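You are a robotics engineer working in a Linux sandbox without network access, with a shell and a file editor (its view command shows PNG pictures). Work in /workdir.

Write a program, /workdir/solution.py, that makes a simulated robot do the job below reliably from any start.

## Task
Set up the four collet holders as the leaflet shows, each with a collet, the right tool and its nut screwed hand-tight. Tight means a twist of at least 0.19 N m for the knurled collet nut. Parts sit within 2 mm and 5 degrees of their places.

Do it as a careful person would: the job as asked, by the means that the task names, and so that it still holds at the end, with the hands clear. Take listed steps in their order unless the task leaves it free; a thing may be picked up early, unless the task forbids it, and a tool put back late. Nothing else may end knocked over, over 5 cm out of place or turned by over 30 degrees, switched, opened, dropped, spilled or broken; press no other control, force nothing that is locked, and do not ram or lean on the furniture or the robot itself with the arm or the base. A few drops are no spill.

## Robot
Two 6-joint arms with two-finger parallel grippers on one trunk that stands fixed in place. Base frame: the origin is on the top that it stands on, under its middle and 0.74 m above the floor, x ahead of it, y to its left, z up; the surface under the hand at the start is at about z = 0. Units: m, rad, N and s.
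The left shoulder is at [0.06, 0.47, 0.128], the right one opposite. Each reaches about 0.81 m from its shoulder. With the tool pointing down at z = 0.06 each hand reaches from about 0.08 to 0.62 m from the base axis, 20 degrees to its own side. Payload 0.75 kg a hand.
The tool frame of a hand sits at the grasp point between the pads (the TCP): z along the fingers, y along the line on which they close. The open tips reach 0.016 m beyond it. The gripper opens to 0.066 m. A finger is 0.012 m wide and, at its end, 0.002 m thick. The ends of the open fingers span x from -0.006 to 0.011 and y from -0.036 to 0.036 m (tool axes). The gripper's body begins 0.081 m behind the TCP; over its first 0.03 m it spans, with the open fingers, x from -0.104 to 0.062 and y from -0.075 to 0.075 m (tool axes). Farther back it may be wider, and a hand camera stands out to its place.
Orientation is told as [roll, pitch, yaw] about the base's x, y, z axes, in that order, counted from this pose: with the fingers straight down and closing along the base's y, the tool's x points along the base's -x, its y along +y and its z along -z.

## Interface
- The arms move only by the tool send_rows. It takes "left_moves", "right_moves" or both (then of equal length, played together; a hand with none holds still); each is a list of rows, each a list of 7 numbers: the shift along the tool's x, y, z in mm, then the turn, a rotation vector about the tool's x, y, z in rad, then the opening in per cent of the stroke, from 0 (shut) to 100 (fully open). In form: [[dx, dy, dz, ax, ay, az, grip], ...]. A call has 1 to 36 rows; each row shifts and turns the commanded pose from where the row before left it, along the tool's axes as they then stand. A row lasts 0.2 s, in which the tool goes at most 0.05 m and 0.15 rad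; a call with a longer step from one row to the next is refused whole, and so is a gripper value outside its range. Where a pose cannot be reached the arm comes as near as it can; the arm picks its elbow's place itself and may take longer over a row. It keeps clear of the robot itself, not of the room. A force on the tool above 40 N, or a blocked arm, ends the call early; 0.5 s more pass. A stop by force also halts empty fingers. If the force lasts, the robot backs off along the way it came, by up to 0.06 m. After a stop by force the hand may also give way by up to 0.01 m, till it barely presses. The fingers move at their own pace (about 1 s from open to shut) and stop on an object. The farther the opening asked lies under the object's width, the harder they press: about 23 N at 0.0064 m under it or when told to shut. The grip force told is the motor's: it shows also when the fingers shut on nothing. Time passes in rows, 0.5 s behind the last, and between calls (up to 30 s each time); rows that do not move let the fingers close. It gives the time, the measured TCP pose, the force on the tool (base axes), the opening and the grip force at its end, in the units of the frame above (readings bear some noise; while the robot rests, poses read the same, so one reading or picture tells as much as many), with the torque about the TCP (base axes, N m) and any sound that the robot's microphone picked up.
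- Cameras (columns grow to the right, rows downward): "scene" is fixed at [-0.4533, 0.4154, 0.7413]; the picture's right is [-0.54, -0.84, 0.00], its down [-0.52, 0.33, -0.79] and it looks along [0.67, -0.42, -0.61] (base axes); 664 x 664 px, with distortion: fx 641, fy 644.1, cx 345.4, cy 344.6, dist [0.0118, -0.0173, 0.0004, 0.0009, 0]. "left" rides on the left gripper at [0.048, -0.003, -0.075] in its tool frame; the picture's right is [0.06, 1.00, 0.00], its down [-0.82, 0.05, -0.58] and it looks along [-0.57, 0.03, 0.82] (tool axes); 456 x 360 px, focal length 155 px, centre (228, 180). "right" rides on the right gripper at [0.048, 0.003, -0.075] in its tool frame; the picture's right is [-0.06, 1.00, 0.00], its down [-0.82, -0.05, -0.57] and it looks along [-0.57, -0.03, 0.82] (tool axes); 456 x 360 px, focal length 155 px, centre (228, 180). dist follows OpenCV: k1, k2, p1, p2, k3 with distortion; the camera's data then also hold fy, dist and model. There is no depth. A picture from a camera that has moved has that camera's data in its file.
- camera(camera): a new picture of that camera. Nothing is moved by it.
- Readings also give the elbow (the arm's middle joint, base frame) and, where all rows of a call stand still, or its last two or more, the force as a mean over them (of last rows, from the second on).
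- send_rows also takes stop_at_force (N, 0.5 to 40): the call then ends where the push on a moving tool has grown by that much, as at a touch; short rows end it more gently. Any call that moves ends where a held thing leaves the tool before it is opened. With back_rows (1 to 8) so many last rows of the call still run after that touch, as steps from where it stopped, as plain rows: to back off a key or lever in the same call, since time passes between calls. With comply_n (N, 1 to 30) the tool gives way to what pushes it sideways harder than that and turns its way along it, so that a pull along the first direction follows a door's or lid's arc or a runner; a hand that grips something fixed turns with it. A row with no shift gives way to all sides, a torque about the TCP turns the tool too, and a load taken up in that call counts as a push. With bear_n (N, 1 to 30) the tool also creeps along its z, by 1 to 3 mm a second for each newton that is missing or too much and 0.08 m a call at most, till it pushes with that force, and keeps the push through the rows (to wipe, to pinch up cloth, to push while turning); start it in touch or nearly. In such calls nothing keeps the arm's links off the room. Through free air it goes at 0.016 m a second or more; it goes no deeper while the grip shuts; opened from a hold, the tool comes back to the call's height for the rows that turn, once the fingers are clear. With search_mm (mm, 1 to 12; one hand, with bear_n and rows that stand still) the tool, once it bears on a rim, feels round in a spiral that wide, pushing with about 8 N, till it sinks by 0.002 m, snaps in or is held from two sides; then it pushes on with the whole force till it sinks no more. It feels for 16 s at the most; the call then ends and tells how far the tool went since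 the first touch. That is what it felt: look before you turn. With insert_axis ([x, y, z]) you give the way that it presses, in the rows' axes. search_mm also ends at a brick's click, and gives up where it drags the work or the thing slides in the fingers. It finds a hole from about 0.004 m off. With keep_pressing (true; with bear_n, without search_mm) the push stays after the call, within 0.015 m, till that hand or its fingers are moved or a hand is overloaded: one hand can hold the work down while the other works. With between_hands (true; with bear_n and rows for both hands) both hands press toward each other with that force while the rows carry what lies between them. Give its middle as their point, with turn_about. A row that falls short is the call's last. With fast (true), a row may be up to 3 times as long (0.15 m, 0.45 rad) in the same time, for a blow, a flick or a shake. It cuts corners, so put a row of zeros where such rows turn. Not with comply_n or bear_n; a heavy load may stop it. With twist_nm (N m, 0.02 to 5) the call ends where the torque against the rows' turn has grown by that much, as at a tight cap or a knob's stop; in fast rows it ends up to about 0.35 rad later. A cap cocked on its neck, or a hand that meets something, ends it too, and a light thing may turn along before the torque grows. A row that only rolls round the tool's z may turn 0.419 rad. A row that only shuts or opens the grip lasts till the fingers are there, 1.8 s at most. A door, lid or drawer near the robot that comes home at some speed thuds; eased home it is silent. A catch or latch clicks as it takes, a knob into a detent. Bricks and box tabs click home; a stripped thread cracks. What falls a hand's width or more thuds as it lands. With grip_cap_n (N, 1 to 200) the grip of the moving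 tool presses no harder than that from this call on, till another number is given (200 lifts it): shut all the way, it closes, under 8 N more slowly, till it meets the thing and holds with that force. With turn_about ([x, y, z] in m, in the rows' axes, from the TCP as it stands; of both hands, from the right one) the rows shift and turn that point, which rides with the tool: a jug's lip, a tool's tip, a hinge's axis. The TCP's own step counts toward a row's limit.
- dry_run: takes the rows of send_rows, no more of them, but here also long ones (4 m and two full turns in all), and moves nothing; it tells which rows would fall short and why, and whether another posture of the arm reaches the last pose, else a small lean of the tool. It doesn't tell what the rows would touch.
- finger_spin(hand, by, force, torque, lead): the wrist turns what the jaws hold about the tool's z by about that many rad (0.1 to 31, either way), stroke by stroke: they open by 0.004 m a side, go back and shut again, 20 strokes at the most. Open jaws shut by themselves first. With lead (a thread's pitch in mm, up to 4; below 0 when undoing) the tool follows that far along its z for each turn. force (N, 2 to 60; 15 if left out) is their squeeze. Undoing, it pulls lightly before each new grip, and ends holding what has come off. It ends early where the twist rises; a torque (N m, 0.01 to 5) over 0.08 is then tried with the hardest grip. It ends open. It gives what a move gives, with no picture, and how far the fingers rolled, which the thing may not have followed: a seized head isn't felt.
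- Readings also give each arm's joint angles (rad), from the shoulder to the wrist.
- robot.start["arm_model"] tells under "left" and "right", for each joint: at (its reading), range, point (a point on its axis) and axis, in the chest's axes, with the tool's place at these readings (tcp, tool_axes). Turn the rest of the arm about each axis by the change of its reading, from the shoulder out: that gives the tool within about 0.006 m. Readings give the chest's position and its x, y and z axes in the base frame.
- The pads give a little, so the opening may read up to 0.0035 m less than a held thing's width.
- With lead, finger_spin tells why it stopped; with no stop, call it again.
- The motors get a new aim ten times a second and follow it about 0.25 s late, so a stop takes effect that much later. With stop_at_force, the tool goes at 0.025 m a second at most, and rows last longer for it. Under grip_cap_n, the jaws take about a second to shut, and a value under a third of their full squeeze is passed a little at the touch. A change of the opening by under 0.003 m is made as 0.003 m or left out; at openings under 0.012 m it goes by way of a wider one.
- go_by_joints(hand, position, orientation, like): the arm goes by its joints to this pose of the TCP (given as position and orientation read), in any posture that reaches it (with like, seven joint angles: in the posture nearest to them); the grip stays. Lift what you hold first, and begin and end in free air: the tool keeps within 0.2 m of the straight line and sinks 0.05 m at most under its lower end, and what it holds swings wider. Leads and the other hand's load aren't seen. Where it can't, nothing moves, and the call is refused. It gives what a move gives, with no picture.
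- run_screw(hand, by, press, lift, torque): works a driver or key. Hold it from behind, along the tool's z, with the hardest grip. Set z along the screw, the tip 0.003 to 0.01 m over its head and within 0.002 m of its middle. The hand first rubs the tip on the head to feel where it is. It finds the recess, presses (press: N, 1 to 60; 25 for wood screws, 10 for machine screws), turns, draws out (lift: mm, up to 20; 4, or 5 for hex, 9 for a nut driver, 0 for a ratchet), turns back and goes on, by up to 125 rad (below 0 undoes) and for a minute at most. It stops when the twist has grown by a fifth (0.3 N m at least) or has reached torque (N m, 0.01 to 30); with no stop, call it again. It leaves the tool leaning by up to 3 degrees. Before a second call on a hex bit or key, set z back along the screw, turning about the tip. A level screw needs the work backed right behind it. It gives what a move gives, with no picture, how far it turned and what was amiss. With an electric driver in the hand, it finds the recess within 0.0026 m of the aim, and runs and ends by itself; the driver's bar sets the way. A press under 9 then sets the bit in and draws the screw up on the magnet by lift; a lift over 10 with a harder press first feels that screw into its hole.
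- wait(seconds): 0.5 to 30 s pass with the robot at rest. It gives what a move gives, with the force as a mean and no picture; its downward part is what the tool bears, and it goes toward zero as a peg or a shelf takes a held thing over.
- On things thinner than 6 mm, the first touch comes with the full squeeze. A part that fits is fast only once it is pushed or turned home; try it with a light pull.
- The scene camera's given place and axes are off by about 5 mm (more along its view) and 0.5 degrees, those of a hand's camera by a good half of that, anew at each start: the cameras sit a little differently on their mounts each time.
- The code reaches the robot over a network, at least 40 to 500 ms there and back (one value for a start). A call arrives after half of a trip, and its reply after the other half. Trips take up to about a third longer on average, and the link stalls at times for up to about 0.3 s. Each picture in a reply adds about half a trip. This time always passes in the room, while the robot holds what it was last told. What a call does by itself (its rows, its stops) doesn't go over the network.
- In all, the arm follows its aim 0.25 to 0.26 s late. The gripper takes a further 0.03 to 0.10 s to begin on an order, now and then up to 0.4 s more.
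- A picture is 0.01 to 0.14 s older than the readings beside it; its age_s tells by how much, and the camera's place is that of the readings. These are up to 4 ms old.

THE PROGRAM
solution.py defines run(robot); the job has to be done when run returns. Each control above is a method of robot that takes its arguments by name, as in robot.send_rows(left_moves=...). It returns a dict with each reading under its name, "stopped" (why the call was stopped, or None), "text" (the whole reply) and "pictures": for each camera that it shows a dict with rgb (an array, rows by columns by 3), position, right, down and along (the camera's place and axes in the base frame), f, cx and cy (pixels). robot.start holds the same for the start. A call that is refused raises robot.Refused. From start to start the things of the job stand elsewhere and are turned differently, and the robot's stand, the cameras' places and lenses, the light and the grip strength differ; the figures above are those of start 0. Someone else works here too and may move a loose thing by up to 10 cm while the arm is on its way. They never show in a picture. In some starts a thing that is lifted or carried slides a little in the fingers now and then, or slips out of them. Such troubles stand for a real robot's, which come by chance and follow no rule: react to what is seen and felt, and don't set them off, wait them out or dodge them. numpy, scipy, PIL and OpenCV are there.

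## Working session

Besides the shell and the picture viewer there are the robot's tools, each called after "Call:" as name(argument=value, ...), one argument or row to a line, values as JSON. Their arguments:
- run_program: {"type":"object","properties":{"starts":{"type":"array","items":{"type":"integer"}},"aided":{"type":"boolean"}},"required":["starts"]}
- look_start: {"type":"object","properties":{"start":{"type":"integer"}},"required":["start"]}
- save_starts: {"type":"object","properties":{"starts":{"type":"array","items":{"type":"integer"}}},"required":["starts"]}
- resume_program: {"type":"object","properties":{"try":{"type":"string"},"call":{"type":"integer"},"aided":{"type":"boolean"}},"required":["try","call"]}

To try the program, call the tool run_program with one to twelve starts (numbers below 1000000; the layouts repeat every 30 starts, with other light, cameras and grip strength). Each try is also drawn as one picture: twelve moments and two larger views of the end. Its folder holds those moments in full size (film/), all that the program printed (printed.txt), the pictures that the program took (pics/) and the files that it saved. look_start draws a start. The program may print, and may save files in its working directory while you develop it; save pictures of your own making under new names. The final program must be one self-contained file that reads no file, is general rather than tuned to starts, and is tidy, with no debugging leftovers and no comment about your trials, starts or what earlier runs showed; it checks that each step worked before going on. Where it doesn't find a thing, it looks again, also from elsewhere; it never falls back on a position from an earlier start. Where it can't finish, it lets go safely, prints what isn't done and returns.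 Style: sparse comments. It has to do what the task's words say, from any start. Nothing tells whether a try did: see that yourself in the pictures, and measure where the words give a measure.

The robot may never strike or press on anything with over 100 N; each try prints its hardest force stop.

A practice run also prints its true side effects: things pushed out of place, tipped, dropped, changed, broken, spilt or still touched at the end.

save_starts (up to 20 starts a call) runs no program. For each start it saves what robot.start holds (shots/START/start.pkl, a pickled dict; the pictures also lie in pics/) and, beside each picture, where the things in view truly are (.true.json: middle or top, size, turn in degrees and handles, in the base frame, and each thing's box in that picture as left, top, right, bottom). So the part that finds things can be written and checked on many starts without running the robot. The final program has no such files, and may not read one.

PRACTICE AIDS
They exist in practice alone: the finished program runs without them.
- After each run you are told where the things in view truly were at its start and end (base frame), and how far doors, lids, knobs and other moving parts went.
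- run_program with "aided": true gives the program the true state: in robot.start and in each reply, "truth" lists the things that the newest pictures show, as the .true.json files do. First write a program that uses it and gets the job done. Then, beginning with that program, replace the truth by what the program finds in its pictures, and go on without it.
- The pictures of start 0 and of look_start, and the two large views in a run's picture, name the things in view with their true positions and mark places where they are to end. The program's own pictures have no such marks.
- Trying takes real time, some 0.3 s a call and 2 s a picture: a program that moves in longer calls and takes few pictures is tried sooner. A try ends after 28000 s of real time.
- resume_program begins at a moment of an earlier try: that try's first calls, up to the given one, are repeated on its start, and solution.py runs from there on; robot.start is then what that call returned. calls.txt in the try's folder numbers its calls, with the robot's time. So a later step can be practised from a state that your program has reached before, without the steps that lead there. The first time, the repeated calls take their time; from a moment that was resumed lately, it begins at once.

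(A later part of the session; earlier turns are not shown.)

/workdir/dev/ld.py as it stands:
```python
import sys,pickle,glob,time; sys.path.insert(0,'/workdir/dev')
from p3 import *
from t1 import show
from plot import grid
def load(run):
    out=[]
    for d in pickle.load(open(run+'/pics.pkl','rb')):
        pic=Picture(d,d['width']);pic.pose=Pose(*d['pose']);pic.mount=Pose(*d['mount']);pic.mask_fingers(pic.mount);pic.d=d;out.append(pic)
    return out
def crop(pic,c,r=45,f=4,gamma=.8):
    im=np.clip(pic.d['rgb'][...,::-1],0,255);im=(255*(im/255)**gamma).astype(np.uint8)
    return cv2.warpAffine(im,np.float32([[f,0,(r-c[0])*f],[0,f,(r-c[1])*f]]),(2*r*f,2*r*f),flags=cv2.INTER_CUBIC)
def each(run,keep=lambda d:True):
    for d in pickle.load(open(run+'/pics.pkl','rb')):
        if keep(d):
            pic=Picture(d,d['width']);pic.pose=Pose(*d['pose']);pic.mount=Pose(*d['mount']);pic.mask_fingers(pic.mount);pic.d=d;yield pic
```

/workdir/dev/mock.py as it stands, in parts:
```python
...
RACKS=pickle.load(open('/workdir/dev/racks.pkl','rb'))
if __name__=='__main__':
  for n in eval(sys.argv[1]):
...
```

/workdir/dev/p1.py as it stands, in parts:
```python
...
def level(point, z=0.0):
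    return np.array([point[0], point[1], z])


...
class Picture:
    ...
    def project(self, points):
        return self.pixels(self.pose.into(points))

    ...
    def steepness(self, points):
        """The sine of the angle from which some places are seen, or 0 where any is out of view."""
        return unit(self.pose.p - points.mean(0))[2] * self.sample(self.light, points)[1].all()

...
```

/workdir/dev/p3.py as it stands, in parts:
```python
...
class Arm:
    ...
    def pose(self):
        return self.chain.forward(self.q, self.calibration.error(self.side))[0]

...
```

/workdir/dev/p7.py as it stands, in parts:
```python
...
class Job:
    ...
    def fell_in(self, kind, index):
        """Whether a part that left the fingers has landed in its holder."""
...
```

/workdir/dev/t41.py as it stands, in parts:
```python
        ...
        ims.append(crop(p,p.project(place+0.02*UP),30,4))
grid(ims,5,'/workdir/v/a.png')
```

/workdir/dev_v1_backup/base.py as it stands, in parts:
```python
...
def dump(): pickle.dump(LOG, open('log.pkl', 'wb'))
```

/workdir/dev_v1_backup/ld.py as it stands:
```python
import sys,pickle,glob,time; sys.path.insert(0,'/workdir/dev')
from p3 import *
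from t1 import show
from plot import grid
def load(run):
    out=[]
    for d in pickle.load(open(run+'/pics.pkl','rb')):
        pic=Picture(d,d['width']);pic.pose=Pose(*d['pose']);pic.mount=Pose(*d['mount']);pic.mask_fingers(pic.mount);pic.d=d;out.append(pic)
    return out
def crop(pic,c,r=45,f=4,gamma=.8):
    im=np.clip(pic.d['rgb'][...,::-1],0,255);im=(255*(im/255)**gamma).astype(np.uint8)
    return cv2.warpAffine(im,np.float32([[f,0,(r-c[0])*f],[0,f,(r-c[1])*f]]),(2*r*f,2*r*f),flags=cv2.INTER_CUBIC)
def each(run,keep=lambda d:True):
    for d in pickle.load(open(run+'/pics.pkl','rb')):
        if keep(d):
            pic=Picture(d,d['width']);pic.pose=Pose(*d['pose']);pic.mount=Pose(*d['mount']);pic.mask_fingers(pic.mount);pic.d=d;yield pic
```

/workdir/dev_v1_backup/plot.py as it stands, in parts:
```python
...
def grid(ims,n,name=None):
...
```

Call:
run_program(
  starts=[491,366,24,31,62,63,64,67,68,70,78,86],
  aided=true,
)

```text
start 491: the program ran to its end; ended at 1829 s after 1157 calls; force stops 0; side effects: none; picture: runs/026_start491/film.png
truly, at the start (base frame, m): collet middle [0.376, 0.277, 0.027], turned -68.0 degrees; spot drill middle [0.385, -0.33, 0.043], turned -125.0 degrees; collet middle [0.225, 0.089, 0.017], turned 177.0 degrees; twist drill middle [0.31, -0.344, 0.05], turned -85.0 degrees; collet middle [0.426, 0.297, 0.027], turned -34.0 degrees; countersink middle [0.355, -0.375, 0.044], turned -45.0 degrees; collet middle [0.447, 0.247, 0.027], turned -17.0 degrees; reamer middle [0.341, -0.3, 0.048], turned -5.0 degrees; knurled collet nut middle [0.246, 0.016, 0.012], turned 80.0 degrees; knurled collet nut middle [0.164, -0.039, 0.012], turned 108.0 degrees; knurled collet nut middle [0.259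, -0.078, 0.012], turned -179.0 degrees; knurled collet nut middle [0.169, -0.155, 0.012], turned -122.0 degrees; tool block middle [0.348, -0.337, 0.016], turned -125.0 degrees; collet block middle [0.412, 0.262, 0.01], turned -68.0 degrees; leaflet middle [0.63, 0.023, 0.133], turned -99.0 degrees
truly, at the end (base frame, m): collet middle [0.336, -0.01, 0.072], turned 123.0 degrees; spot drill middle [0.409, -0.257, 0.036], turned -126.0 degrees; twist drill middle [0.336, -0.01, 0.09], turned -101.0 degrees; collet middle [0.335, 0.07, 0.072], turned -23.0 degrees; countersink middle [0.335, -0.09, 0.084], turned -29.0 degrees; reamer middle [0.335, -0.17, 0.088], turned -2.0 degrees; knurled collet nut middle [0.246, 0.016, 0.012], turned 80.0 degrees; knurled collet nut middle [0.335, -0.17, 0.08], turned 59.0 degrees; knurled collet nut middle [0.335, -0.09, 0.08], turned 31.0 degrees; knurled collet nut middle [0.335, -0.01, 0.08], turned -175.0 degrees; tool block middle [0.348, -0.338, 0.016], turned -124.0 degrees; collet block middle [0.411, 0.262, 0.01], turned -68.0 degrees
DROP collet 0
T1: the collet slipped out
DROP black reamer 3
T4: the black reamer slipped out
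DROP silver spot drill 0
T1: the silver spot drill slipped out
T1: no silver spot drill was found
T1: no silver spot drill was found
T1: no silver spot drill was found
T1: no silver spot drill could be put in
DROP nut 3
T4: the nut slipped out
Not done: T1 lacks its silver spot drill, nut.

start 366: the program ran to its end; ended at 1709 s after 1247 calls; force stops 0; side effects: none; picture: runs/026_start366/film.png
truly, at the start (base frame, m): collet middle [0.108, 0.279, 0.027], turned -88.0 degrees; spot drill middle [0.251, -0.264, 0.043], turned -100.0 degrees; collet middle [-0.056, 0.165, 0.017], turned 88.0 degrees; twist drill middle [0.188, -0.307, 0.05], turned -60.0 degrees; collet middle [0.337, 0.194, 0.017], turned 72.0 degrees; countersink middle [0.241, -0.317, 0.044], turned -20.0 degrees; collet middle [0.164, 0.227, 0.027], turned -37.0 degrees; reamer middle [0.198, -0.254, 0.048], turned 20.0 degrees; knurled collet nut middle [-0.02, 0.092, 0.012], turned 97.0 degrees; knurled collet nut middle [0.105, 0.026, 0.012], turned -64.0 degrees; knurled collet nut middle [0.02, -0.112, 0.012], turned 117.0 degrees; knurled collet nut middle [0.052, -0.2, 0.012], turned -151.0 degrees; leaflet middle [0.462, -0.1, 0.133], turned -102.0 degrees; collet block middle [0.136, 0.253, 0.01], turned -88.0 degrees; tool block middle [0.22, -0.285, 0.016], turned -100.0 degrees
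truly, at the end (base frame, m): collet middle [0.185, 0.039, 0.072], turned -29.0 degrees; spot drill middle [0.185, 0.12, 0.083], turned -113.0 degrees; twist drill middle [0.185, 0.039, 0.09], turned -88.0 degrees; collet middle [0.185, 0.12, 0.072], turned -129.0 degrees; countersink middle [0.255, -0.16, 0.007], turned 117.0 degrees; collet middle [0.185, -0.04, 0.072], turned 5.0 degrees; reamer middle [0.185, -0.12, 0.088], turned -31.0 degrees; knurled collet nut middle [0.185, 0.12, 0.08], turned 85.0 degrees; knurled collet nut middle [0.185, 0.04, 0.08], turned 1.0 degrees; knurled collet nut middle [0.02, -0.112, 0.012], turned 117.0 degrees; knurled collet nut middle [0.185, -0.12, 0.08], turned 80.0 degrees; tool block middle [0.22, -0.286, 0.016], turned -100.0 degrees; collet block middle [0.136, 0.253, 0.01], turned -88.0 degrees
DROP collet 2
T3: the collet slipped out
DROP black reamer 3
T4: the black reamer slipped out
DROP brown countersink 2
T3: the brown countersink slipped out
T3: no brown countersink was found
T3: no brown countersink was found
T3: no brown countersink was found
T3: no brown countersink could be put in
DROP nut 3
T4: the nut slipped out
Not done: T3 lacks its brown countersink, nut.

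start 24: the program ran to its end; ended at 2355 s after 1596 calls; force stops 0; side effects: none; picture: runs/026_start24/film.png
truly, at the start (base frame, m): collet middle [0.104, 0.324, 0.017], turned 113.0 degrees; spot drill middle [0.291, -0.285, 0.043], turned -84.0 degrees; collet middle [0.271, 0.182, 0.027], turned -73.0 degrees; twist drill middle [0.244, -0.344, 0.05], turned -44.0 degrees; collet middle [0.431, 0.212, 0.017], turned -154.0 degrees; countersink middle [0.297, -0.339, 0.044], turned -4.0 degrees; collet middle [0.387, 0.184, 0.011], turned 57.0 degrees; reamer middle [0.238, -0.291, 0.048], turned 36.0 degrees; knurled collet nut middle [0.196, 0.075, 0.012], turned -156.0 degrees; knurled collet nut middle [0.121, 0.053, 0.012], turned -55.0 degrees; knurled collet nut middle [0.097, -0.06, 0.012], turned 121.0 degrees; knurled collet nut middle [0.134, -0.183, 0.012], turned 44.0 degrees; collet block middle [0.298, 0.209, 0.01], turned -90.0 degrees; leaflet middle [0.546, -0.083, 0.133], turned -89.0 degrees; tool block middle [0.268, -0.315, 0.016], turned -84.0 degrees
truly, at the end (base frame, m): collet middle [0.285, -0.09, 0.072], turned -4.0 degrees; spot drill middle [0.314, -0.23, 0.027], turned -71.0 degrees; collet middle [0.285, -0.17, 0.072], turned -30.0 degrees; twist drill middle [0.285, -0.01, 0.09], turned -60.0 degrees; collet middle [0.285, -0.01, 0.072], turned -175.0 degrees; countersink middle [0.253, -0.334, 0.039], turned 46.0 degrees; collet middle [0.285, 0.07, 0.072], turned -161.0 degrees; reamer middle [0.285, -0.17, 0.088], turned 8.0 degrees; knurled collet nut middle [0.196, 0.075, 0.012], turned -156.0 degrees; knurled collet nut middle [0.285, -0.17, 0.08], turned 171.0 degrees; knurled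 collet nut middle [0.285, -0.01, 0.08], turned 51.0 degrees; knurled collet nut middle [0.041, -0.141, 0.012], turned 114.0 degrees; tool block middle [0.268, -0.315, 0.016], turned -84.0 degrees; collet block middle [0.298, 0.209, 0.01], turned -90.0 degrees
DROP collet 2
T3: the collet slipped out
DROP brown countersink 2
T3: the brown countersink slipped out
T3: no brown countersink was found
T3: no brown countersink was found
T3: no brown countersink was found
T3: no brown countersink could be put in
DROP silver spot drill 0
T1: the silver spot drill slipped out
T1: no silver spot drill is within reach
T1: no silver spot drill is within reach
T1: no silver spot drill is within reach
T1: no silver spot drill could be put in
DROP nut 1
T2: the nut slipped out
Not done: T1 lacks its silver spot drill, nut.
Not done: T3 lacks its brown countersink, nut.

start 31: the program ran to its end; ended at 2336 s after 1521 calls; force stops 0; side effects: none; picture: runs/026_start31/film.png
truly, at the start (base frame, m): collet middle [0.139, 0.319, 0.027], turned -62.0 degrees; spot drill middle [0.192, -0.245, 0.043], turned -99.0 degrees; collet middle [0.279, 0.24, 0.017], turned -35.0 degrees; twist drill middle [0.13, -0.29, 0.05], turned -59.0 degrees; collet middle [0.186, 0.193, 0.017], turned 121.0 degrees; countersink middle [0.184, -0.298, 0.044], turned -19.0 degrees; collet middle [0.264, 0.173, 0.017], turned -85.0 degrees; reamer middle [0.139, -0.236, 0.048], turned 21.0 degrees; knurled collet nut middle [0.152, 0.085, 0.012], turned 177.0 degrees; knurled collet nut middle [0.056, 0.099, 0.012], turned -91.0 degrees; knurled collet nut middle [0.154, -0.039, 0.012], turned -17.0 degrees; knurled collet nut middle [-0.028, -0.103, 0.012], turned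 -78.0 degrees; leaflet middle [0.492, -0.101, 0.133], turned -100.0 degrees; collet block middle [0.176, 0.307, 0.01], turned -62.0 degrees; tool block middle [0.161, -0.267, 0.016], turned -99.0 degrees
truly, at the end (base frame, m): collet middle [0.235, 0.04, 0.072], turned -30.0 degrees; spot drill middle [0.191, -0.147, 0.006], turned -3.0 degrees; collet middle [0.236, 0.12, 0.072], turned -178.0 degrees; twist drill middle [0.235, 0.04, 0.09], turned 90.0 degrees; collet middle [0.235, -0.04, 0.072], turned 175.0 degrees; countersink middle [0.235, -0.04, 0.084], turned -36.0 degrees; reamer middle [0.235, -0.12, 0.088], turned 175.0 degrees; knurled collet nut middle [0.235, -0.12, 0.08], turned -108.0 degrees; knurled collet nut middle [0.056, 0.099, 0.012], turned -91.0 degrees; knurled collet nut middle [0.235, -0.04, 0.08], turned 138.0 degrees; knurled collet nut middle [0.235, 0.04, 0.08], turned 152.0 degrees; collet block middle [0.176, 0.307, 0.01], turned -62.0 degrees; tool block middle [0.161, -0.268, 0.016], turned -99.0 degrees
DROP collet 1
T2: the collet slipped out
T1: no collet was found
DROP black reamer 3
T4: the black reamer slipped out
DROP silver spot drill 0
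T1: the silver spot drill slipped out
T1: no silver spot drill is within reach
T1: no silver spot drill is within reach
T1: no silver spot drill is within reach
T1: no silver spot drill could be put in
DROP nut 3
T4: the nut slipped out
T4: stopped in row 4 (right hand): the held thing left the tool; the commanded pose is now the measured one
Not done: T1 lacks its silver spot drill, nut.

start 62: the program ran to its end; ended at 2580 s after 1778 calls; force stops 0; side effects: ch collet1 was dropped, not set down; ch tool2 was dropped, not set down; ch nut3 was dropped, not set down; ch tool0 was dropped, not set down; picture: runs/026_start62/film.png
truly, at the start (base frame, m): collet middle [0.323, 0.363, 0.027], turned -53.0 degrees; spot drill middle [0.287, -0.189, 0.043], turned -70.0 degrees; collet middle [0.179, 0.285, 0.017], turned -55.0 degrees; twist drill middle [0.255, -0.258, 0.05], turned -30.0 degrees; collet middle [0.367, 0.395, 0.027], turned -19.0 degrees; countersink middle [0.306, -0.239, 0.044], turned 10.0 degrees; collet middle [0.399, 0.352, 0.027], turned -2.0 degrees; reamer middle [0.236, -0.207, 0.048], turned 50.0 degrees; knurled collet nut middle [0.182, 0.131, 0.012], turned 85.0 degrees; knurled collet nut middle [0.07, 0.135, 0.012], turned 145.0 degrees; knurled collet nut middle [0.163, 0.037, 0.012], turned -26.0 degrees; knurled collet nut middle [0.107, -0.045, 0.012], turned -89.0 degrees; collet block middle [0.361, 0.357, 0.01], turned -53.0 degrees; tool block middle [0.271, -0.223, 0.016], turned -70.0 degrees
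truly, at the end (base frame, m): collet middle [0.285, 0.01, 0.072], turned -58.0 degrees; spot drill middle [0.312, -0.212, 0.038], turned -133.0 degrees; collet middle [0.285, 0.17, 0.072], turned -138.0 degrees; twist drill middle [0.285, 0.089, 0.09], turned -35.0 degrees; collet middle [0.37, 0.391, 0.029], turned -7.0 degrees; countersink middle [0.311, -0.156, 0.007], turned -121.0 degrees; collet middle [0.285, -0.07, 0.072], turned -15.0 degrees; reamer middle [0.285, -0.07, 0.088], turned 5.0 degrees; knurled collet nut middle [0.182, 0.131, 0.012], turned 85.0 degrees; knurled collet nut middle [0.07, 0.135, 0.012], turned 145.0 degrees; knurled collet nut middle [0.285, -0.07, 0.08], turned -96.0 degrees; knurled collet nut middle [0.285, 0.09, 0.08], turned -50.0 degrees; collet block middle [0.361, 0.357, 0.01], turned -53.0 degrees; tool block middle [0.271, -0.223, 0.016], turned -70.0 degrees
T4: stopped in row 6 (left hand): the held thing left the tool; the commanded pose is now the measured one
DROP collet 1
T2: the collet slipped out
DROP brown countersink 2
T3: the brown countersink slipped out
T3: no brown countersink is within reach
T3: no brown countersink is within reach
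T3: no brown countersink is within reach
T3: no brown countersink could be put in
DROP silver spot drill 0
T1: the silver spot drill slipped out
T1: no silver spot drill is within reach
T1: no silver spot drill is within reach
T1: no silver spot drill was found
T1: no silver spot drill could be put in
T2: stopped in row 4 (right hand): the held thing left the tool; the commanded pose is now the measured one
DROP nut 1
T2: the nut slipped out
Not done: T1 lacks its silver spot drill, nut.
Not done: T3 lacks its brown countersink, nut.

start 63: the program ran to its end; ended at 1412 s after 1000 calls; force stops 0; side effects: none; picture: runs/026_start63/film.png
truly, at the start (base frame, m): collet middle [0.264, 0.244, 0.027], turned -84.0 degrees; spot drill middle [0.347, -0.33, 0.043], turned -86.0 degrees; collet middle [0.235, 0.189, 0.017], turned 138.0 degrees; twist drill middle [0.298, -0.388, 0.05], turned -46.0 degrees; collet middle [0.165, 0.267, 0.017], turned -71.0 degrees; countersink middle [0.352, -0.384, 0.044], turned -6.0 degrees; collet middle [0.324, 0.196, 0.027], turned -33.0 degrees; reamer middle [0.294, -0.334, 0.048], turned 34.0 degrees; knurled collet nut middle [0.143, 0.097, 0.012], turned -119.0 degrees; knurled collet nut middle [0.178, -0.038, 0.012], turned -121.0 degrees; knurled collet nut middle [0.138, -0.11, 0.012], turned -174.0 degrees; knurled collet nut middle [0.171, -0.212, 0.012], turned -99.0 degrees; collet block middle [0.294, 0.22, 0.01], turned -84.0 degrees; leaflet middle [0.554, 0.044, 0.133], turned -101.0 degrees; tool block middle [0.323, -0.359, 0.016], turned -86.0 degrees
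truly, at the end (base frame, m): collet middle [0.285, -0.17, 0.072], turned -94.0 degrees; spot drill middle [0.347, -0.33, 0.043], turned -86.0 degrees; collet middle [0.285, -0.09, 0.072], turned -76.0 degrees; twist drill middle [0.298, -0.385, 0.038], turned -64.0 degrees; collet middle [0.285, -0.01, 0.072], turned -29.0 degrees; countersink middle [0.285, -0.091, 0.084], turned -5.0 degrees; collet middle [0.304, 0.156, 0.011], turned 83.0 degrees; reamer middle [0.285, -0.17, 0.088], turned 4.0 degrees; knurled collet nut middle [0.143, 0.097, 0.012], turned -119.0 degrees; knurled collet nut middle [0.178, -0.038, 0.012], turned -121.0 degrees; knurled collet nut middle [0.186, -0.143, 0.012], turned -72.0 degrees; knurled collet nut middle [0.285, -0.09, 0.08], turned 178.0 degrees; leaflet middle [0.554, 0.044, 0.133], turned -101.0 degrees; collet block middle [0.294, 0.221, 0.01], turned -84.0 degrees; tool block middle [0.323, -0.359, 0.016], turned -86.0 degrees
DROP collet 3
T4: the collet slipped out
T1: no collet is within reach
T1: no collet is within reach
T1: no collet is within reach
T1: no collet could be put in
DROP gold twist drill 1
T2: the gold twist drill slipped out
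T2: a move was refused: row 1 steps farther than a row can; nothing moved
T3: a move was refused: row 1 steps farther than a row can; nothing moved
DROP nut 3
T4: the nut slipped out
T4: a move was refused: row 1 steps farther than a row can; nothing moved
Not done: T1 lacks its collet, silver spot drill, nut.
Not done: T2 lacks its gold twist drill, nut.
Not done: T4 lacks its nut.

start 64: the program ran to its end; ended at 1859 s after 1121 calls; force stops 0; side effects: none; picture: runs/026_start64/film.png
truly, at the start (base frame, m): collet middle [0.266, 0.348, 0.017], turned -157.0 degrees; spot drill middle [0.153, -0.188, 0.043], turned -64.0 degrees; collet middle [0.139, 0.203, 0.017], turned -150.0 degrees; twist drill middle [0.128, -0.26, 0.05], turned -24.0 degrees; collet middle [0.341, 0.377, 0.017], turned -46.0 degrees; countersink middle [0.176, -0.236, 0.044], turned 16.0 degrees; collet middle [0.431, 0.294, 0.017], turned 92.0 degrees; reamer middle [0.104, -0.212, 0.048], turned 56.0 degrees; knurled collet nut middle [0.137, 0.13, 0.012], turned -173.0 degrees; knurled collet nut middle [0.204, 0.108, 0.012], turned -169.0 degrees; knurled collet nut middle [0.113, 0.047, 0.012], turned 1.0 degrees; knurled collet nut middle [0.072, -0.076, 0.012], turned 94.0 degrees; collet block middle [0.205, 0.335, 0.01], turned -85.0 degrees; tool block middle [0.14, -0.224, 0.016], turned -64.0 degrees; leaflet middle [0.51, 0.029, 0.133], turned -100.0 degrees
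truly, at the end (base frame, m): collet middle [0.285, 0.09, 0.072], turned -173.0 degrees; spot drill middle [0.285, 0.17, 0.083], turned 13.0 degrees; collet middle [0.285, -0.07, 0.072], turned -120.0 degrees; twist drill middle [0.144, -0.212, 0.038], turned -10.0 degrees; countersink middle [0.285, 0.01, 0.084], turned -28.0 degrees; collet middle [0.48, 0.27, 0.017], turned 34.0 degrees; reamer middle [0.113, -0.151, 0.006], turned 112.0 degrees; knurled collet nut middle [0.285, 0.17, 0.08], turned -105.0 degrees; knurled collet nut middle [0.204, 0.108, 0.012], turned -169.0 degrees; knurled collet nut middle [0.113, 0.047, 0.012], turned 1.0 degrees; knurled collet nut middle [0.285, 0.01, 0.08], turned -138.0 degrees; collet block middle [0.205, 0.335, 0.01], turned -85.0 degrees; tool block middle [0.14, -0.223, 0.016], turned -63.0 degrees
DROP collet 2
T3: the collet slipped out
DROP black reamer 3
T4: the black reamer slipped out
T4: no black reamer is within reach
T4: no black reamer is within reach
T4: no black reamer is within reach
T4: no black reamer could be put in
DROP gold twist drill 1
T2: the gold twist drill slipped out
T2: no gold twist drill was found
T2: no gold twist drill was found
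T2: no gold twist drill was found
T2: no gold twist drill could be put in
Not done: T2 lacks its gold twist drill, nut.
Not done: T4 lacks its black reamer, nut.

start 67: the program ran to its end; ended at 1141 s after 865 calls; force stops 0; side effects: none; picture: runs/026_start67/film.png
truly, at the start (base frame, m): collet middle [0.36, 0.274, 0.017], turned 29.0 degrees; spot drill middle [0.419, -0.292, 0.043], turned -75.0 degrees; collet middle [0.172, 0.172, 0.027], turned -80.0 degrees; twist drill middle [0.381, -0.358, 0.05], turned -35.0 degrees; collet middle [0.423, 0.172, 0.017], turned 161.0 degrees; collet middle [0.447, 0.091, 0.017], turned -67.0 degrees; reamer middle [0.367, -0.306, 0.048], turned 45.0 degrees; knurled collet nut middle [0.196, 0.081, 0.012], turned 160.0 degrees; knurled collet nut middle [0.199, 0.007, 0.012], turned 123.0 degrees; knurled collet nut middle [0.2, -0.074, 0.012], turned -46.0 degrees; knurled collet nut middle [0.236, -0.214, 0.012], turned 133.0 degrees; collet block middle [0.202, 0.196, 0.01], turned -97.0 degrees; tool block middle [0.4, -0.325, 0.016], turned -75.0 degrees; leaflet middle [0.607, 0.039, 0.133], turned -96.0 degrees
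truly, at the end (base frame, m): collet middle [0.369, 0.224, 0.011], turned -6.0 degrees; spot drill middle [0.336, 0.07, 0.083], turned -60.0 degrees; collet middle [0.335, -0.011, 0.072], turned -30.0 degrees; twist drill middle [0.335, -0.011, 0.09], turned -37.0 degrees; collet middle [0.335, -0.17, 0.072], turned -143.0 degrees; countersink middle [0.335, -0.09, 0.084], turned 4.0 degrees; collet middle [0.335, -0.091, 0.072], turned -32.0 degrees; reamer middle [0.335, -0.17, 0.088], turned 0.0 degrees; knurled collet nut middle [0.335, 0.07, 0.08], turned -155.0 degrees; knurled collet nut middle [0.335, -0.01, 0.08], turned 41.0 degrees; knurled collet nut middle [0.335, -0.09, 0.08], turned -102.0 degrees; knurled collet nut middle [0.335, -0.17, 0.08], turned -7.0 degrees; tool block middle [0.4, -0.325, 0.016], turned -74.0 degrees; collet block middle [0.202, 0.196, 0.01], turned -97.0 degrees
DROP collet 0
T1: the collet slipped out
DROP black reamer 3
T4: the black reamer slipped out
DROP nut 2
T3: the nut slipped out
All four holders are set up.

start 68: the program ran to its end; ended at 1226 s after 954 calls; force stops 0; side effects: none; picture: runs/026_start68/film.png
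truly, at the start (base frame, m): collet middle [0.237, 0.365, 0.017], turned 156.0 degrees; spot drill middle [0.366, -0.297, 0.043], turned -82.0 degrees; collet middle [0.291, 0.192, 0.017], turned 31.0 degrees; twist drill middle [0.32, -0.358, 0.05], turned -42.0 degrees; collet middle [0.427, 0.265, 0.017], turned 169.0 degrees; countersink middle [0.374, -0.35, 0.044], turned -2.0 degrees; collet middle [0.242, 0.2, 0.017], turned 66.0 degrees; reamer middle [0.313, -0.304, 0.048], turned 38.0 degrees; knurled collet nut middle [0.191, 0.097, 0.012], turned -55.0 degrees; knurled collet nut middle [0.194, 0.003, 0.012], turned -98.0 degrees; knurled collet nut middle [0.192, -0.145, 0.012], turned -56.0 degrees; knurled collet nut middle [0.386, -0.217, 0.012], turned -78.0 degrees; collet block middle [0.294, 0.309, 0.01], turned -94.0 degrees; leaflet middle [0.587, -0.015, 0.133], turned -96.0 degrees; tool block middle [0.343, -0.327, 0.016], turned -82.0 degrees
truly, at the end (base frame, m): collet middle [0.335, 0.12, 0.072], turned 172.0 degrees; spot drill middle [0.335, 0.12, 0.083], turned 2.0 degrees; collet middle [0.336, -0.12, 0.072], turned 33.0 degrees; twist drill middle [0.335, 0.04, 0.09], turned -59.0 degrees; collet middle [0.335, 0.04, 0.072], turned -179.0 degrees; countersink middle [0.334, -0.04, 0.084], turned 2.0 degrees; collet middle [0.242, 0.2, 0.017], turned 72.0 degrees; reamer middle [0.335, -0.12, 0.088], turned 3.0 degrees; knurled collet nut middle [0.335, 0.12, 0.08], turned -26.0 degrees; knurled collet nut middle [0.335, 0.04, 0.08], turned -20.0 degrees; knurled collet nut middle [0.335, -0.04, 0.08], turned -90.0 degrees; knurled collet nut middle [0.335, -0.12, 0.08], turned 6.0 degrees; tool block middle [0.343,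 -0.327, 0.016], turned -82.0 degrees; collet block middle [0.294, 0.309, 0.01], turned -94.0 degrees
DROP collet 2
T3: the collet slipped out
DROP black reamer 3
T4: the black reamer slipped out
T1: stopped in row 5 (left hand): the held thing left the tool; the commanded pose is now the measured one
T1: stopped in row 1 (left hand): the held thing left the tool; the commanded pose is now the measured one
DROP nut 1
T2: the nut slipped out
All four holders are set up.

start 70: the program ran to its end; ended at 1672 s after 1156 calls; force stops 0; side effects: ch tool2 was dropped, not set down; ch collet0 was dropped, not set down; ch tool0 was dropped, not set down; picture: runs/026_start70/film.png
truly, at the start (base frame, m): collet middle [0.103, 0.107, 0.017], turned -66.0 degrees; spot drill middle [0.342, -0.384, 0.043], turned -114.0 degrees; collet middle [0.126, 0.031, 0.017], turned 152.0 degrees; twist drill middle [0.271, -0.412, 0.05], turned -74.0 degrees; collet middle [0.452, 0.114, 0.017], turned -149.0 degrees; countersink middle [0.32, -0.434, 0.044], turned -34.0 degrees; collet middle [0.327, 0.153, 0.027], turned -39.0 degrees; reamer middle [0.293, -0.362, 0.048], turned 6.0 degrees; knurled collet nut middle [0.245, 0.037, 0.012], turned 32.0 degrees; knurled collet nut middle [0.162, -0.046, 0.012], turned -75.0 degrees; knurled collet nut middle [0.211, -0.161, 0.012], turned 180.0 degrees; knurled collet nut middle [0.256, -0.248, 0.012], turned 71.0 degrees; collet block middle [0.3, 0.18, 0.01], turned -90.0 degrees; leaflet middle [0.535, -0.195, 0.133], turned -104.0 degrees; tool block middle [0.307, -0.398, 0.016], turned -114.0 degrees
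truly, at the end (base frame, m): collet middle [0.077, 0.104, 0.011], turned -87.0 degrees; spot drill middle [0.331, -0.396, 0.038], turned -66.0 degrees; twist drill middle [0.335, -0.061, 0.09], turned -73.0 degrees; countersink middle [0.366, -0.328, 0.007], turned 161.0 degrees; collet middle [0.335, 0.02, 0.072], turned -9.0 degrees; reamer middle [0.334, -0.22, 0.088], turned -9.0 degrees; knurled collet nut middle [0.245, 0.037, 0.012], turned 32.0 degrees; knurled collet nut middle [0.335, -0.22, 0.08], turned -126.0 degrees; knurled collet nut middle [0.272, -0.173, 0.012], turned -18.0 degrees; knurled collet nut middle [0.335, -0.06, 0.08], turned -130.0 degrees; tool block middle [0.306, -0.398, 0.016], turned -114.0 degrees; collet block middle [0.3, 0.18, 0.01], turned -90.0 degrees; leaflet middle [0.535, -0.195, 0.133], turned -104.0 degrees
DROP collet 2
T3: the collet slipped out
DROP brown countersink 2
T3: the brown countersink slipped out
T3: no brown countersink is within reach
T3: no brown countersink is within reach
T3: no brown countersink is within reach
T3: no brown countersink could be put in
DROP silver spot drill 0
T1: the silver spot drill slipped out
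T1: no silver spot drill was found
T1: no silver spot drill was found
T1: no silver spot drill was found
T1: no silver spot drill could be put in
DROP nut 3
T4: the nut slipped out
Not done: T1 lacks its silver spot drill, nut.
Not done: T3 lacks its brown countersink, nut.

start 78: the program ran to its end; ended at 1514 s after 1191 calls; force stops 0; side effects: ch collet0 was dropped, not set down; ch tool3 was dropped, not set down; ch nut2 was dropped, not set down; picture: runs/026_start78/film.png
truly, at the start (base frame, m): collet middle [0.31, 0.329, 0.017], turned -138.0 degrees; spot drill middle [0.168, -0.249, 0.043], turned -98.0 degrees; collet middle [0.102, 0.133, 0.017], turned 22.0 degrees; twist drill middle [0.107, -0.295, 0.05], turned -58.0 degrees; collet middle [0.189, 0.318, 0.017], turned 52.0 degrees; countersink middle [0.161, -0.302, 0.044], turned -18.0 degrees; collet middle [0.345, 0.228, 0.017], turned -132.0 degrees; reamer middle [0.115, -0.241, 0.048], turned 22.0 degrees; knurled collet nut middle [0.203, 0.1, 0.012], turned -74.0 degrees; knurled collet nut middle [0.069, -0.085, 0.012], turned -111.0 degrees; knurled collet nut middle [0.201, -0.002, 0.012], turned 72.0 degrees; knurled collet nut middle [0.147, -0.079, 0.012], turned -122.0 degrees; leaflet middle [0.485, 0.047, 0.133], turned -91.0 degrees; collet block middle [0.25, 0.23, 0.01], turned -90.0 degrees; tool block middle [0.138, -0.272, 0.016], turned -98.0 degrees
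truly, at the end (base frame, m): collet middle [0.285, 0.069, 0.072], turned -90.0 degrees; spot drill middle [0.285, 0.069, 0.083], turned -149.0 degrees; collet middle [0.285, -0.171, 0.072], turned -55.0 degrees; twist drill middle [0.285, -0.01, 0.09], turned -117.0 degrees; collet middle [0.286, -0.01, 0.072], turned 120.0 degrees; countersink middle [0.285, -0.09, 0.084], turned -33.0 degrees; collet middle [0.284, -0.09, 0.072], turned -149.0 degrees; reamer middle [0.285, -0.171, 0.088], turned -57.0 degrees; knurled collet nut middle [0.285, 0.07, 0.08], turned 36.0 degrees; knurled collet nut middle [0.285, -0.17, 0.08], turned 175.0 degrees; knurled collet nut middle [0.285, -0.01, 0.08], turned -83.0 degrees; knurled collet nut middle [0.285, -0.09, 0.08], turned 119.0 degrees; collet block middle [0.25, 0.23, 0.01], turned -90.0 degrees; tool block middle [0.138, -0.272, 0.016], turned -98.0 degrees
T2: the collet is not where it was
DROP collet 1
T2: the collet slipped out
DROP black reamer 3
T4: the black reamer slipped out
DROP silver spot drill 0
T1: the silver spot drill slipped out
DROP nut 1
T2: the nut slipped out
All four holders are set up.

start 86: the program ran to its end; ended at 1455 s after 1170 calls; force stops 1, the hardest at 46 N; side effects: none; picture: runs/026_start86/film.png
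truly, at the start (base frame, m): collet middle [0.335, 0.272, 0.027], turned -98.0 degrees; spot drill middle [0.254, -0.298, 0.043], turned -79.0 degrees; collet middle [0.327, 0.219, 0.027], turned -81.0 degrees; twist drill middle [0.211, -0.361, 0.05], turned -39.0 degrees; collet middle [0.218, 0.184, 0.017], turned 85.0 degrees; countersink middle [0.264, -0.351, 0.044], turned 1.0 degrees; collet middle [0.381, 0.211, 0.027], turned -47.0 degrees; reamer middle [0.201, -0.308, 0.048], turned 41.0 degrees; knurled collet nut middle [0.098, 0.107, 0.012], turned -31.0 degrees; knurled collet nut middle [0.208, 0.107, 0.012], turned -122.0 degrees; knurled collet nut middle [0.131, -0.106, 0.012], turned -27.0 degrees; knurled collet nut middle [0.197, -0.159, 0.012], turned -1.0 degrees; leaflet middle [0.449, -0.164, 0.133], turned -87.0 degrees; collet block middle [0.358, 0.241, 0.01], turned -98.0 degrees; tool block middle [0.232, -0.33, 0.016], turned -79.0 degrees
truly, at the end (base frame, m): collet middle [0.331, 0.268, 0.029], turned -110.0 degrees; spot drill middle [0.285, 0.07, 0.083], turned -80.0 degrees; collet middle [0.285, -0.01, 0.072], turned -60.0 degrees; twist drill middle [0.285, -0.01, 0.09], turned -22.0 degrees; collet middle [0.285, -0.171, 0.072], turned 27.0 degrees; countersink middle [0.285, -0.09, 0.084], turned -17.0 degrees; reamer middle [0.285, -0.171, 0.088], turned -1.0 degrees; knurled collet nut middle [0.285, 0.07, 0.08], turned -9.0 degrees; knurled collet nut middle [0.285, -0.01, 0.08], turned -62.0 degrees; knurled collet nut middle [0.285, -0.09, 0.08], turned -100.0 degrees; knurled collet nut middle [0.285, -0.17, 0.08], turned -7.0 degrees; tool block middle [0.232, -0.33, 0.016], turned -79.0 degrees; collet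 block middle [0.358, 0.242, 0.01], turned -98.0 degrees; leaflet middle [0.449, -0.164, 0.133], turned -87.0 degrees
DROP collet 0
T1: the collet slipped out
DROP gold twist drill 1
T2: the gold twist drill slipped out
T2: stopped in row 1 (right hand): the force on the tool passed its limit at 46 N (the readings are from after the stop); the commanded pose is now the measured one
T2: stopped in row 3 (right hand): the held thing left the tool; the commanded pose is now the measured one
DROP nut 0
T1: the nut slipped out
All four holders are set up.
```

```bash
cd /workdir
for s in 62 31 68 86; do echo "== $s"; grep -B7 "TROUBLE.*held thing left" runs/026_start$s/log.txt | grep -v "^  fit" | cut -c1-175; done
```

```text
== 62
  #74 send_rows l 1  t 143.6 p [175.7 286.8  38.4] F [-0.2, 1.6, 4.3] w 0.024 19.9  tw -0.01 
held [-0.79  0.   -0.62] y 0.3 w 0.024
TRUTH gripped collet centre-mine [-1.6  -2.19 -1.3 ] tilt 0 mine 0 at [0.179, 0.285, 0.017]
  #76 send_rows l 5  t 146.1 p [173.3 287.6  83.2] F [1.4, 0.3, -6.7] w 0.024 19.5  tw 0.04 
TRUTH lifted collet centre-mine [-1.68 -1.71 -1.19] tilt 1 mine 0 at [0.178, 0.287, 0.062]
  #79 send_rows l 21  t 150.1 p [184.5 259.6 161.1] F [-0.1, 1.3, -2.1] w 0.0 15.1 stopped in row 6 (left hand): the held thing left the tool; the commanded pose is now the me
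TROUBLE collet 3 stopped in row 6 (left hand): the held thing left the tool; the commanded pose is now the measured one
--
held [0.54 0.   0.88] y 0.0 w 0.0108
TRUTH gripped twist drill centre-mine [ 0.83  0.31 -0.19] tilt 0 mine 0 at [0.255, -0.258, 0.05]
  #1099 send_rows r 5  t 1732.9 p [ 247.6 -253.   124.1] F [1.5, 0.0, -6.0] w 0.0108 19.3  tw 0.02 
HOLD gold twist drill 0.2 score 0.17
TRUTH lifted twist drill centre-mine [ 0.32  0.33 -1.26] tilt 0 mine 0 at [0.253, -0.257, 0.095]
  #1102 send_rows r 20  t 1736.5 p [ 244.2 -249.4  228.4] F [1.5, 1.5, 1.2] w 0.0 16.0 stopped in row 4 (right hand): the held thing left the tool; the commanded pose is now t
TROUBLE gold twist drill 1 stopped in row 4 (right hand): the held thing left the tool; the commanded pose is now the measured one
== 31
held [0.78 0.   1.7 ] y 0.1 w 0.04
TRUTH gripped knurled collet nut centre-mine [ 0.51  0.04 -0.23] tilt 0 mine 0 at [0.148, 0.074, 0.012]
  #1350 send_rows r 5  t 2048.8 p [153.8  65.9  57.7] F [-0.2, 1.0, -6.4] w 0.04 32.6  tw 0.02 
HOLD nut -0.1 score 0.83
TRUTH lifted knurled collet nut centre-mine [ 0.58 -0.33  0.43] tilt 1 mine 1 at [0.148, 0.072, 0.048]
  #1353 send_rows r 29  t 2051.5 p [154.3  67.9 117.8] F [0.4, 9.6, 3.3] w 0.0 25.4 stopped in row 4 (right hand): the held thing left the tool; the commanded pose is now the 
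TROUBLE nut 3 stopped in row 4 (right hand): the held thing left the tool; the commanded pose is now the measured one
== 68
held [0.52 0.   0.36] y 0.0 w 0.0406
TRUTH gripped knurled collet nut centre-mine [-0.57 -1.1  -1.59] tilt 0 mine 0 at [0.193, 0.003, 0.012]
  #478 send_rows l 5  t 583.8 p [186.   -5.9  64.6] F [0.4, -2.0, -7.1] w 0.0406 32.3  tw -0.01 
HOLD nut -0.1 score 0.88
TRUTH lifted knurled collet nut centre-mine [-0.34 -0.66 -2.4 ] tilt 1 mine 0 at [0.193, 0.004, 0.052]
  #481 send_rows l 15  t 586.4 p [185.6  -5.8 201.2] F [2.0, -6.1, 3.7] w 0.0 26.3 stopped in row 5 (left hand): the held thing left the tool; the commanded pose is now the me
TROUBLE nut 0 stopped in row 5 (left hand): the held thing left the tool; the commanded pose is now the measured one
--
held [-0.48  0.    0.64] y 0.2 w 0.0406
TRUTH gripped knurled collet nut centre-mine [ 1.36 -0.07 -0.7 ] tilt 0 mine 0 at [0.178, 0.192, 0.012]
  #535 send_rows l 5  t 668.9 p [168.8 183.7  68.5] F [0.3, -0.7, -6.1] w 0.0414 0.1  tw 0.02 
HOLD nut 12.1 score 0.09
TRUTH lifted knurled collet nut centre-mine [  3.34  17.33 -45.3 ] tilt 0 mine 0 at [0.179, 0.211, 0.012]
  #538 send_rows l 13  t 670.7 p [168.9 183.8  77.9] F [0.7, -1.0, 0.8] w 0.0 23.0 stopped in row 1 (left hand): the held thing left the tool; the commanded pose is now the me
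TROUBLE nut 0 stopped in row 1 (left hand): the held thing left the tool; the commanded pose is now the measured one
== 86
  #608 send_rows r 1  t 733.1 p [  62.4 -204.6   14.6] F [-2.9, 4.5, -0.6] w 0.0106 31.2  tw -0.11 {'stops so far': '1, the hardest at 46 N'}
held [0.07 0.   1.51] y 0.9 w 0.0106
TRUTH gripped twist drill centre-mine [-0.75  1.25 -1.6 ] tilt 90 mine 90 at [0.095, -0.217, 0.006]
  #610 send_rows r 5  t 734.9 p [  63.9 -207.6   57. ] F [0.2, 0.0, -7.3] w 0.0106 31.5  tw 0.12 {'stops so far': '1, the hardest at 46 N'}
HOLD gold twist drill -0.2 score 0.14
TRUTH lifted twist drill centre-mine [-0.49  0.81 -2.29] tilt 90 mine 90 at [0.096, -0.221, 0.047]
  #613 send_rows r 36  t 737.0 p [  66.  -207.8  149.6] F [-0.2, 0.9, 0.9] w 0.0 24.6 stopped in row 3 (right hand): the held thing left the tool; the commanded pose is now th
TROUBLE gold twist drill 1 stopped in row 3 (right hand): the held thing left the tool; the commanded pose is now the measured one
```

```bash
cd /workdir && grep -B24 -m1 "TROUBLE.*refused" runs/026_start63/log.txt | grep -v "^  fit" | cut -c1-200; echo; grep -h -B1 "FELL IN" runs/026_*/log.txt | cut -c1-100 | grep -v "^--"
```

```text
LYING collet score 0.21 [ 284.51 -224.7     0.  ] -4.7661670188896
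SEARCH collet 0.69 [301. 153.   0.]
  #657 send_rows r 24  t 895.6 p [ 296.3 -465.3  273. ] F [4.8, -1.4, 4.5] w 0.0659 0.0  tw 0.02 
  #661 send_rows l 26  t 901.8 p [309.4 130.1  55.9] F [1.0, -1.2, 3.3] w 0.0659 0.1  tw -0.01 
LYING collet score 0.78 [302. 153.   0.] -176.65350555813657
TRUTH noted collet centre-mine [-0.76  0.51 -0.07] tilt 82 mine 82 at [0.304, 0.156, 0.011]
SEARCH gold twist drill 0.44 [ 418. -108.    0.]
  #664 send_rows l 27  t 909.7 p [301.3 471.3 281.4] F [5.7, -0.6, 4.8] w 0.0659 0.0  tw 0.04 
  #668 send_rows r 23  t 915.4 p [407.8 -84.4 105.1] F [12.5, 15.4, 1.2] w 0.0659 0.0  tw -0.04 
LYING gold twist drill score 0.42 [ 419. -105.    0.] -102.16899219112956
SEARCH gold twist drill 0.41 [436. -24.   0.]
  #673 send_rows r 16  t 921.5 p [418.2 -23.8  60. ] F [6.5, 8.4, 0.8] w 0.0659 0.0  tw 0.0 
LYING gold twist drill score 0.45 [434. -39.   0.] -102.16899219112956
SEARCH gold twist drill 0.35 [490. 228.   0.]
GAVE UP 1 a move was refused: row 1 steps farther than a row can; nothing moved
PLAN nut 2 right posture 0 stop None lean -0 at [ 166.6  -213.61    0.09] take [22.45  0.    0.  ] put [-59.33   0.     0.  ] gaps 31 26
TROUBLE nut 2 a move was refused: row 1 steps farther than a row can; nothing moved

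SEATFIT collet [-0.53 -0.33 -2.3 ] 0.57
FELL IN
SEATFIT collet [-0.24 -0.17 -1.79] 0.72
FELL IN
SEATFIT collet [-2.26 -0.32  1.11] 0.60
FELL IN
SEATFIT collet [-0.61  0.53 -1.72] 0.52
FELL IN
SEATFIT collet [-0.18 -0.06 -2.37] 0.53
FELL IN
SEATFIT collet [-0.15  0.3  -1.8 ] 0.66
FELL IN
```

```bash
cd /workdir/dev && cat > t42.py <<'E'
from ld import *
CASES=[(491,'spot',[0.409,-0.257,0.036]),(366,'counter',[0.255,-0.16,0.007]),(24,'counter',[0.253,-0.334,0.039]),(24,'spot',[0.314,-0.23,0.027]),(31,'spot',[0.191,-0.147,0.006]),(62,'counter',[0.311,-0.156,0.007]),(62,'spot',[0.312,-0.212,0.038]),(63,'twist',[0.298,-0.385,0.038]),(63,'collet',[0.304,0.156,0.011]),(64,'reamer',[0.113,-0.151,0.006]),(64,'twist',[0.144,-0.212,0.038]),(70,'counter',[0.366,-0.328,0.007]),(70,'spot',[0.331,-0.396,0.038]),(86,'collet',[0.331,0.268,0.029]),(62,'collet',[0.37,0.391,0.029])]
def offset(d):
    x=d['rack'];return level([.1855+.05*round((x[0]-.1855)/.05)-x[0],.05*round(x[1]/.05)-x[1]])
def views(s,name,c):
    c=np.array(c)
    def keep(d):
        return any(name in t['name'] and norm(np.array(t['centre'])-c)<.004 for t in d['truth'] or [])
    return [p for p in each('/workdir/runs/026_start%d'%s,keep)]
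if __name__=='__main__':
    ims=[];store={}
    for s,name,c in CASES:
        P=views(s,name,c)
        sc=[p.steepness((np.array(c)-offset(p.d))[None])**2/norm(p.pose.p-c) for p in P]
        order=np.argsort(sc)[::-1]
        store[s,name]=(c,[P[i].d for i in order[:14] if sc[i]>0])
        p=P[order[0]];cc=np.array(c)-offset(p.d);dist=norm(p.pose.p-cc);r=int(155*.075/dist)
        im=cv2.resize(crop(p,p.project(cc),r,3),(290,290));cv2.putText(im,'%d %s #%d %.0f'%(s,name,p.d['n'],dist*1000),(2,14),0,.5,(0,255,0));ims.append(im)
        print(s,name,len(P),[ (t['tilt'],t.get('turn')) for t in p.d['truth'] if name in t['name'] and norm(np.array(t['centre'])-c)<.004])
    pickle.dump(store,open('fallen.pkl','wb'))
    grid(ims,5,'/workdir/v/a.png')
E
OMP_NUM_THREADS=1 timeout 500 python3 t42.py
```

```text
491 spot 126 [(0, None)]
366 counter 8 [(88, None)]
24 counter 200 [(88, None)]
24 spot 125 [(50, None)]
31 spot 141 [(90, None)]
62 counter 205 [(88, None)]
62 spot 142 [(90, None)]
63 twist 87 [(90, None)]
63 collet 192 [(82, None)]
64 reamer 165 [(90, None)]
64 twist 88 [(90, None)]
70 counter 184 [(88, None)]
70 spot 121 [(90, None)]
86 collet 144 [(56, None)]
62 collet 229 [(52, None)]
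```

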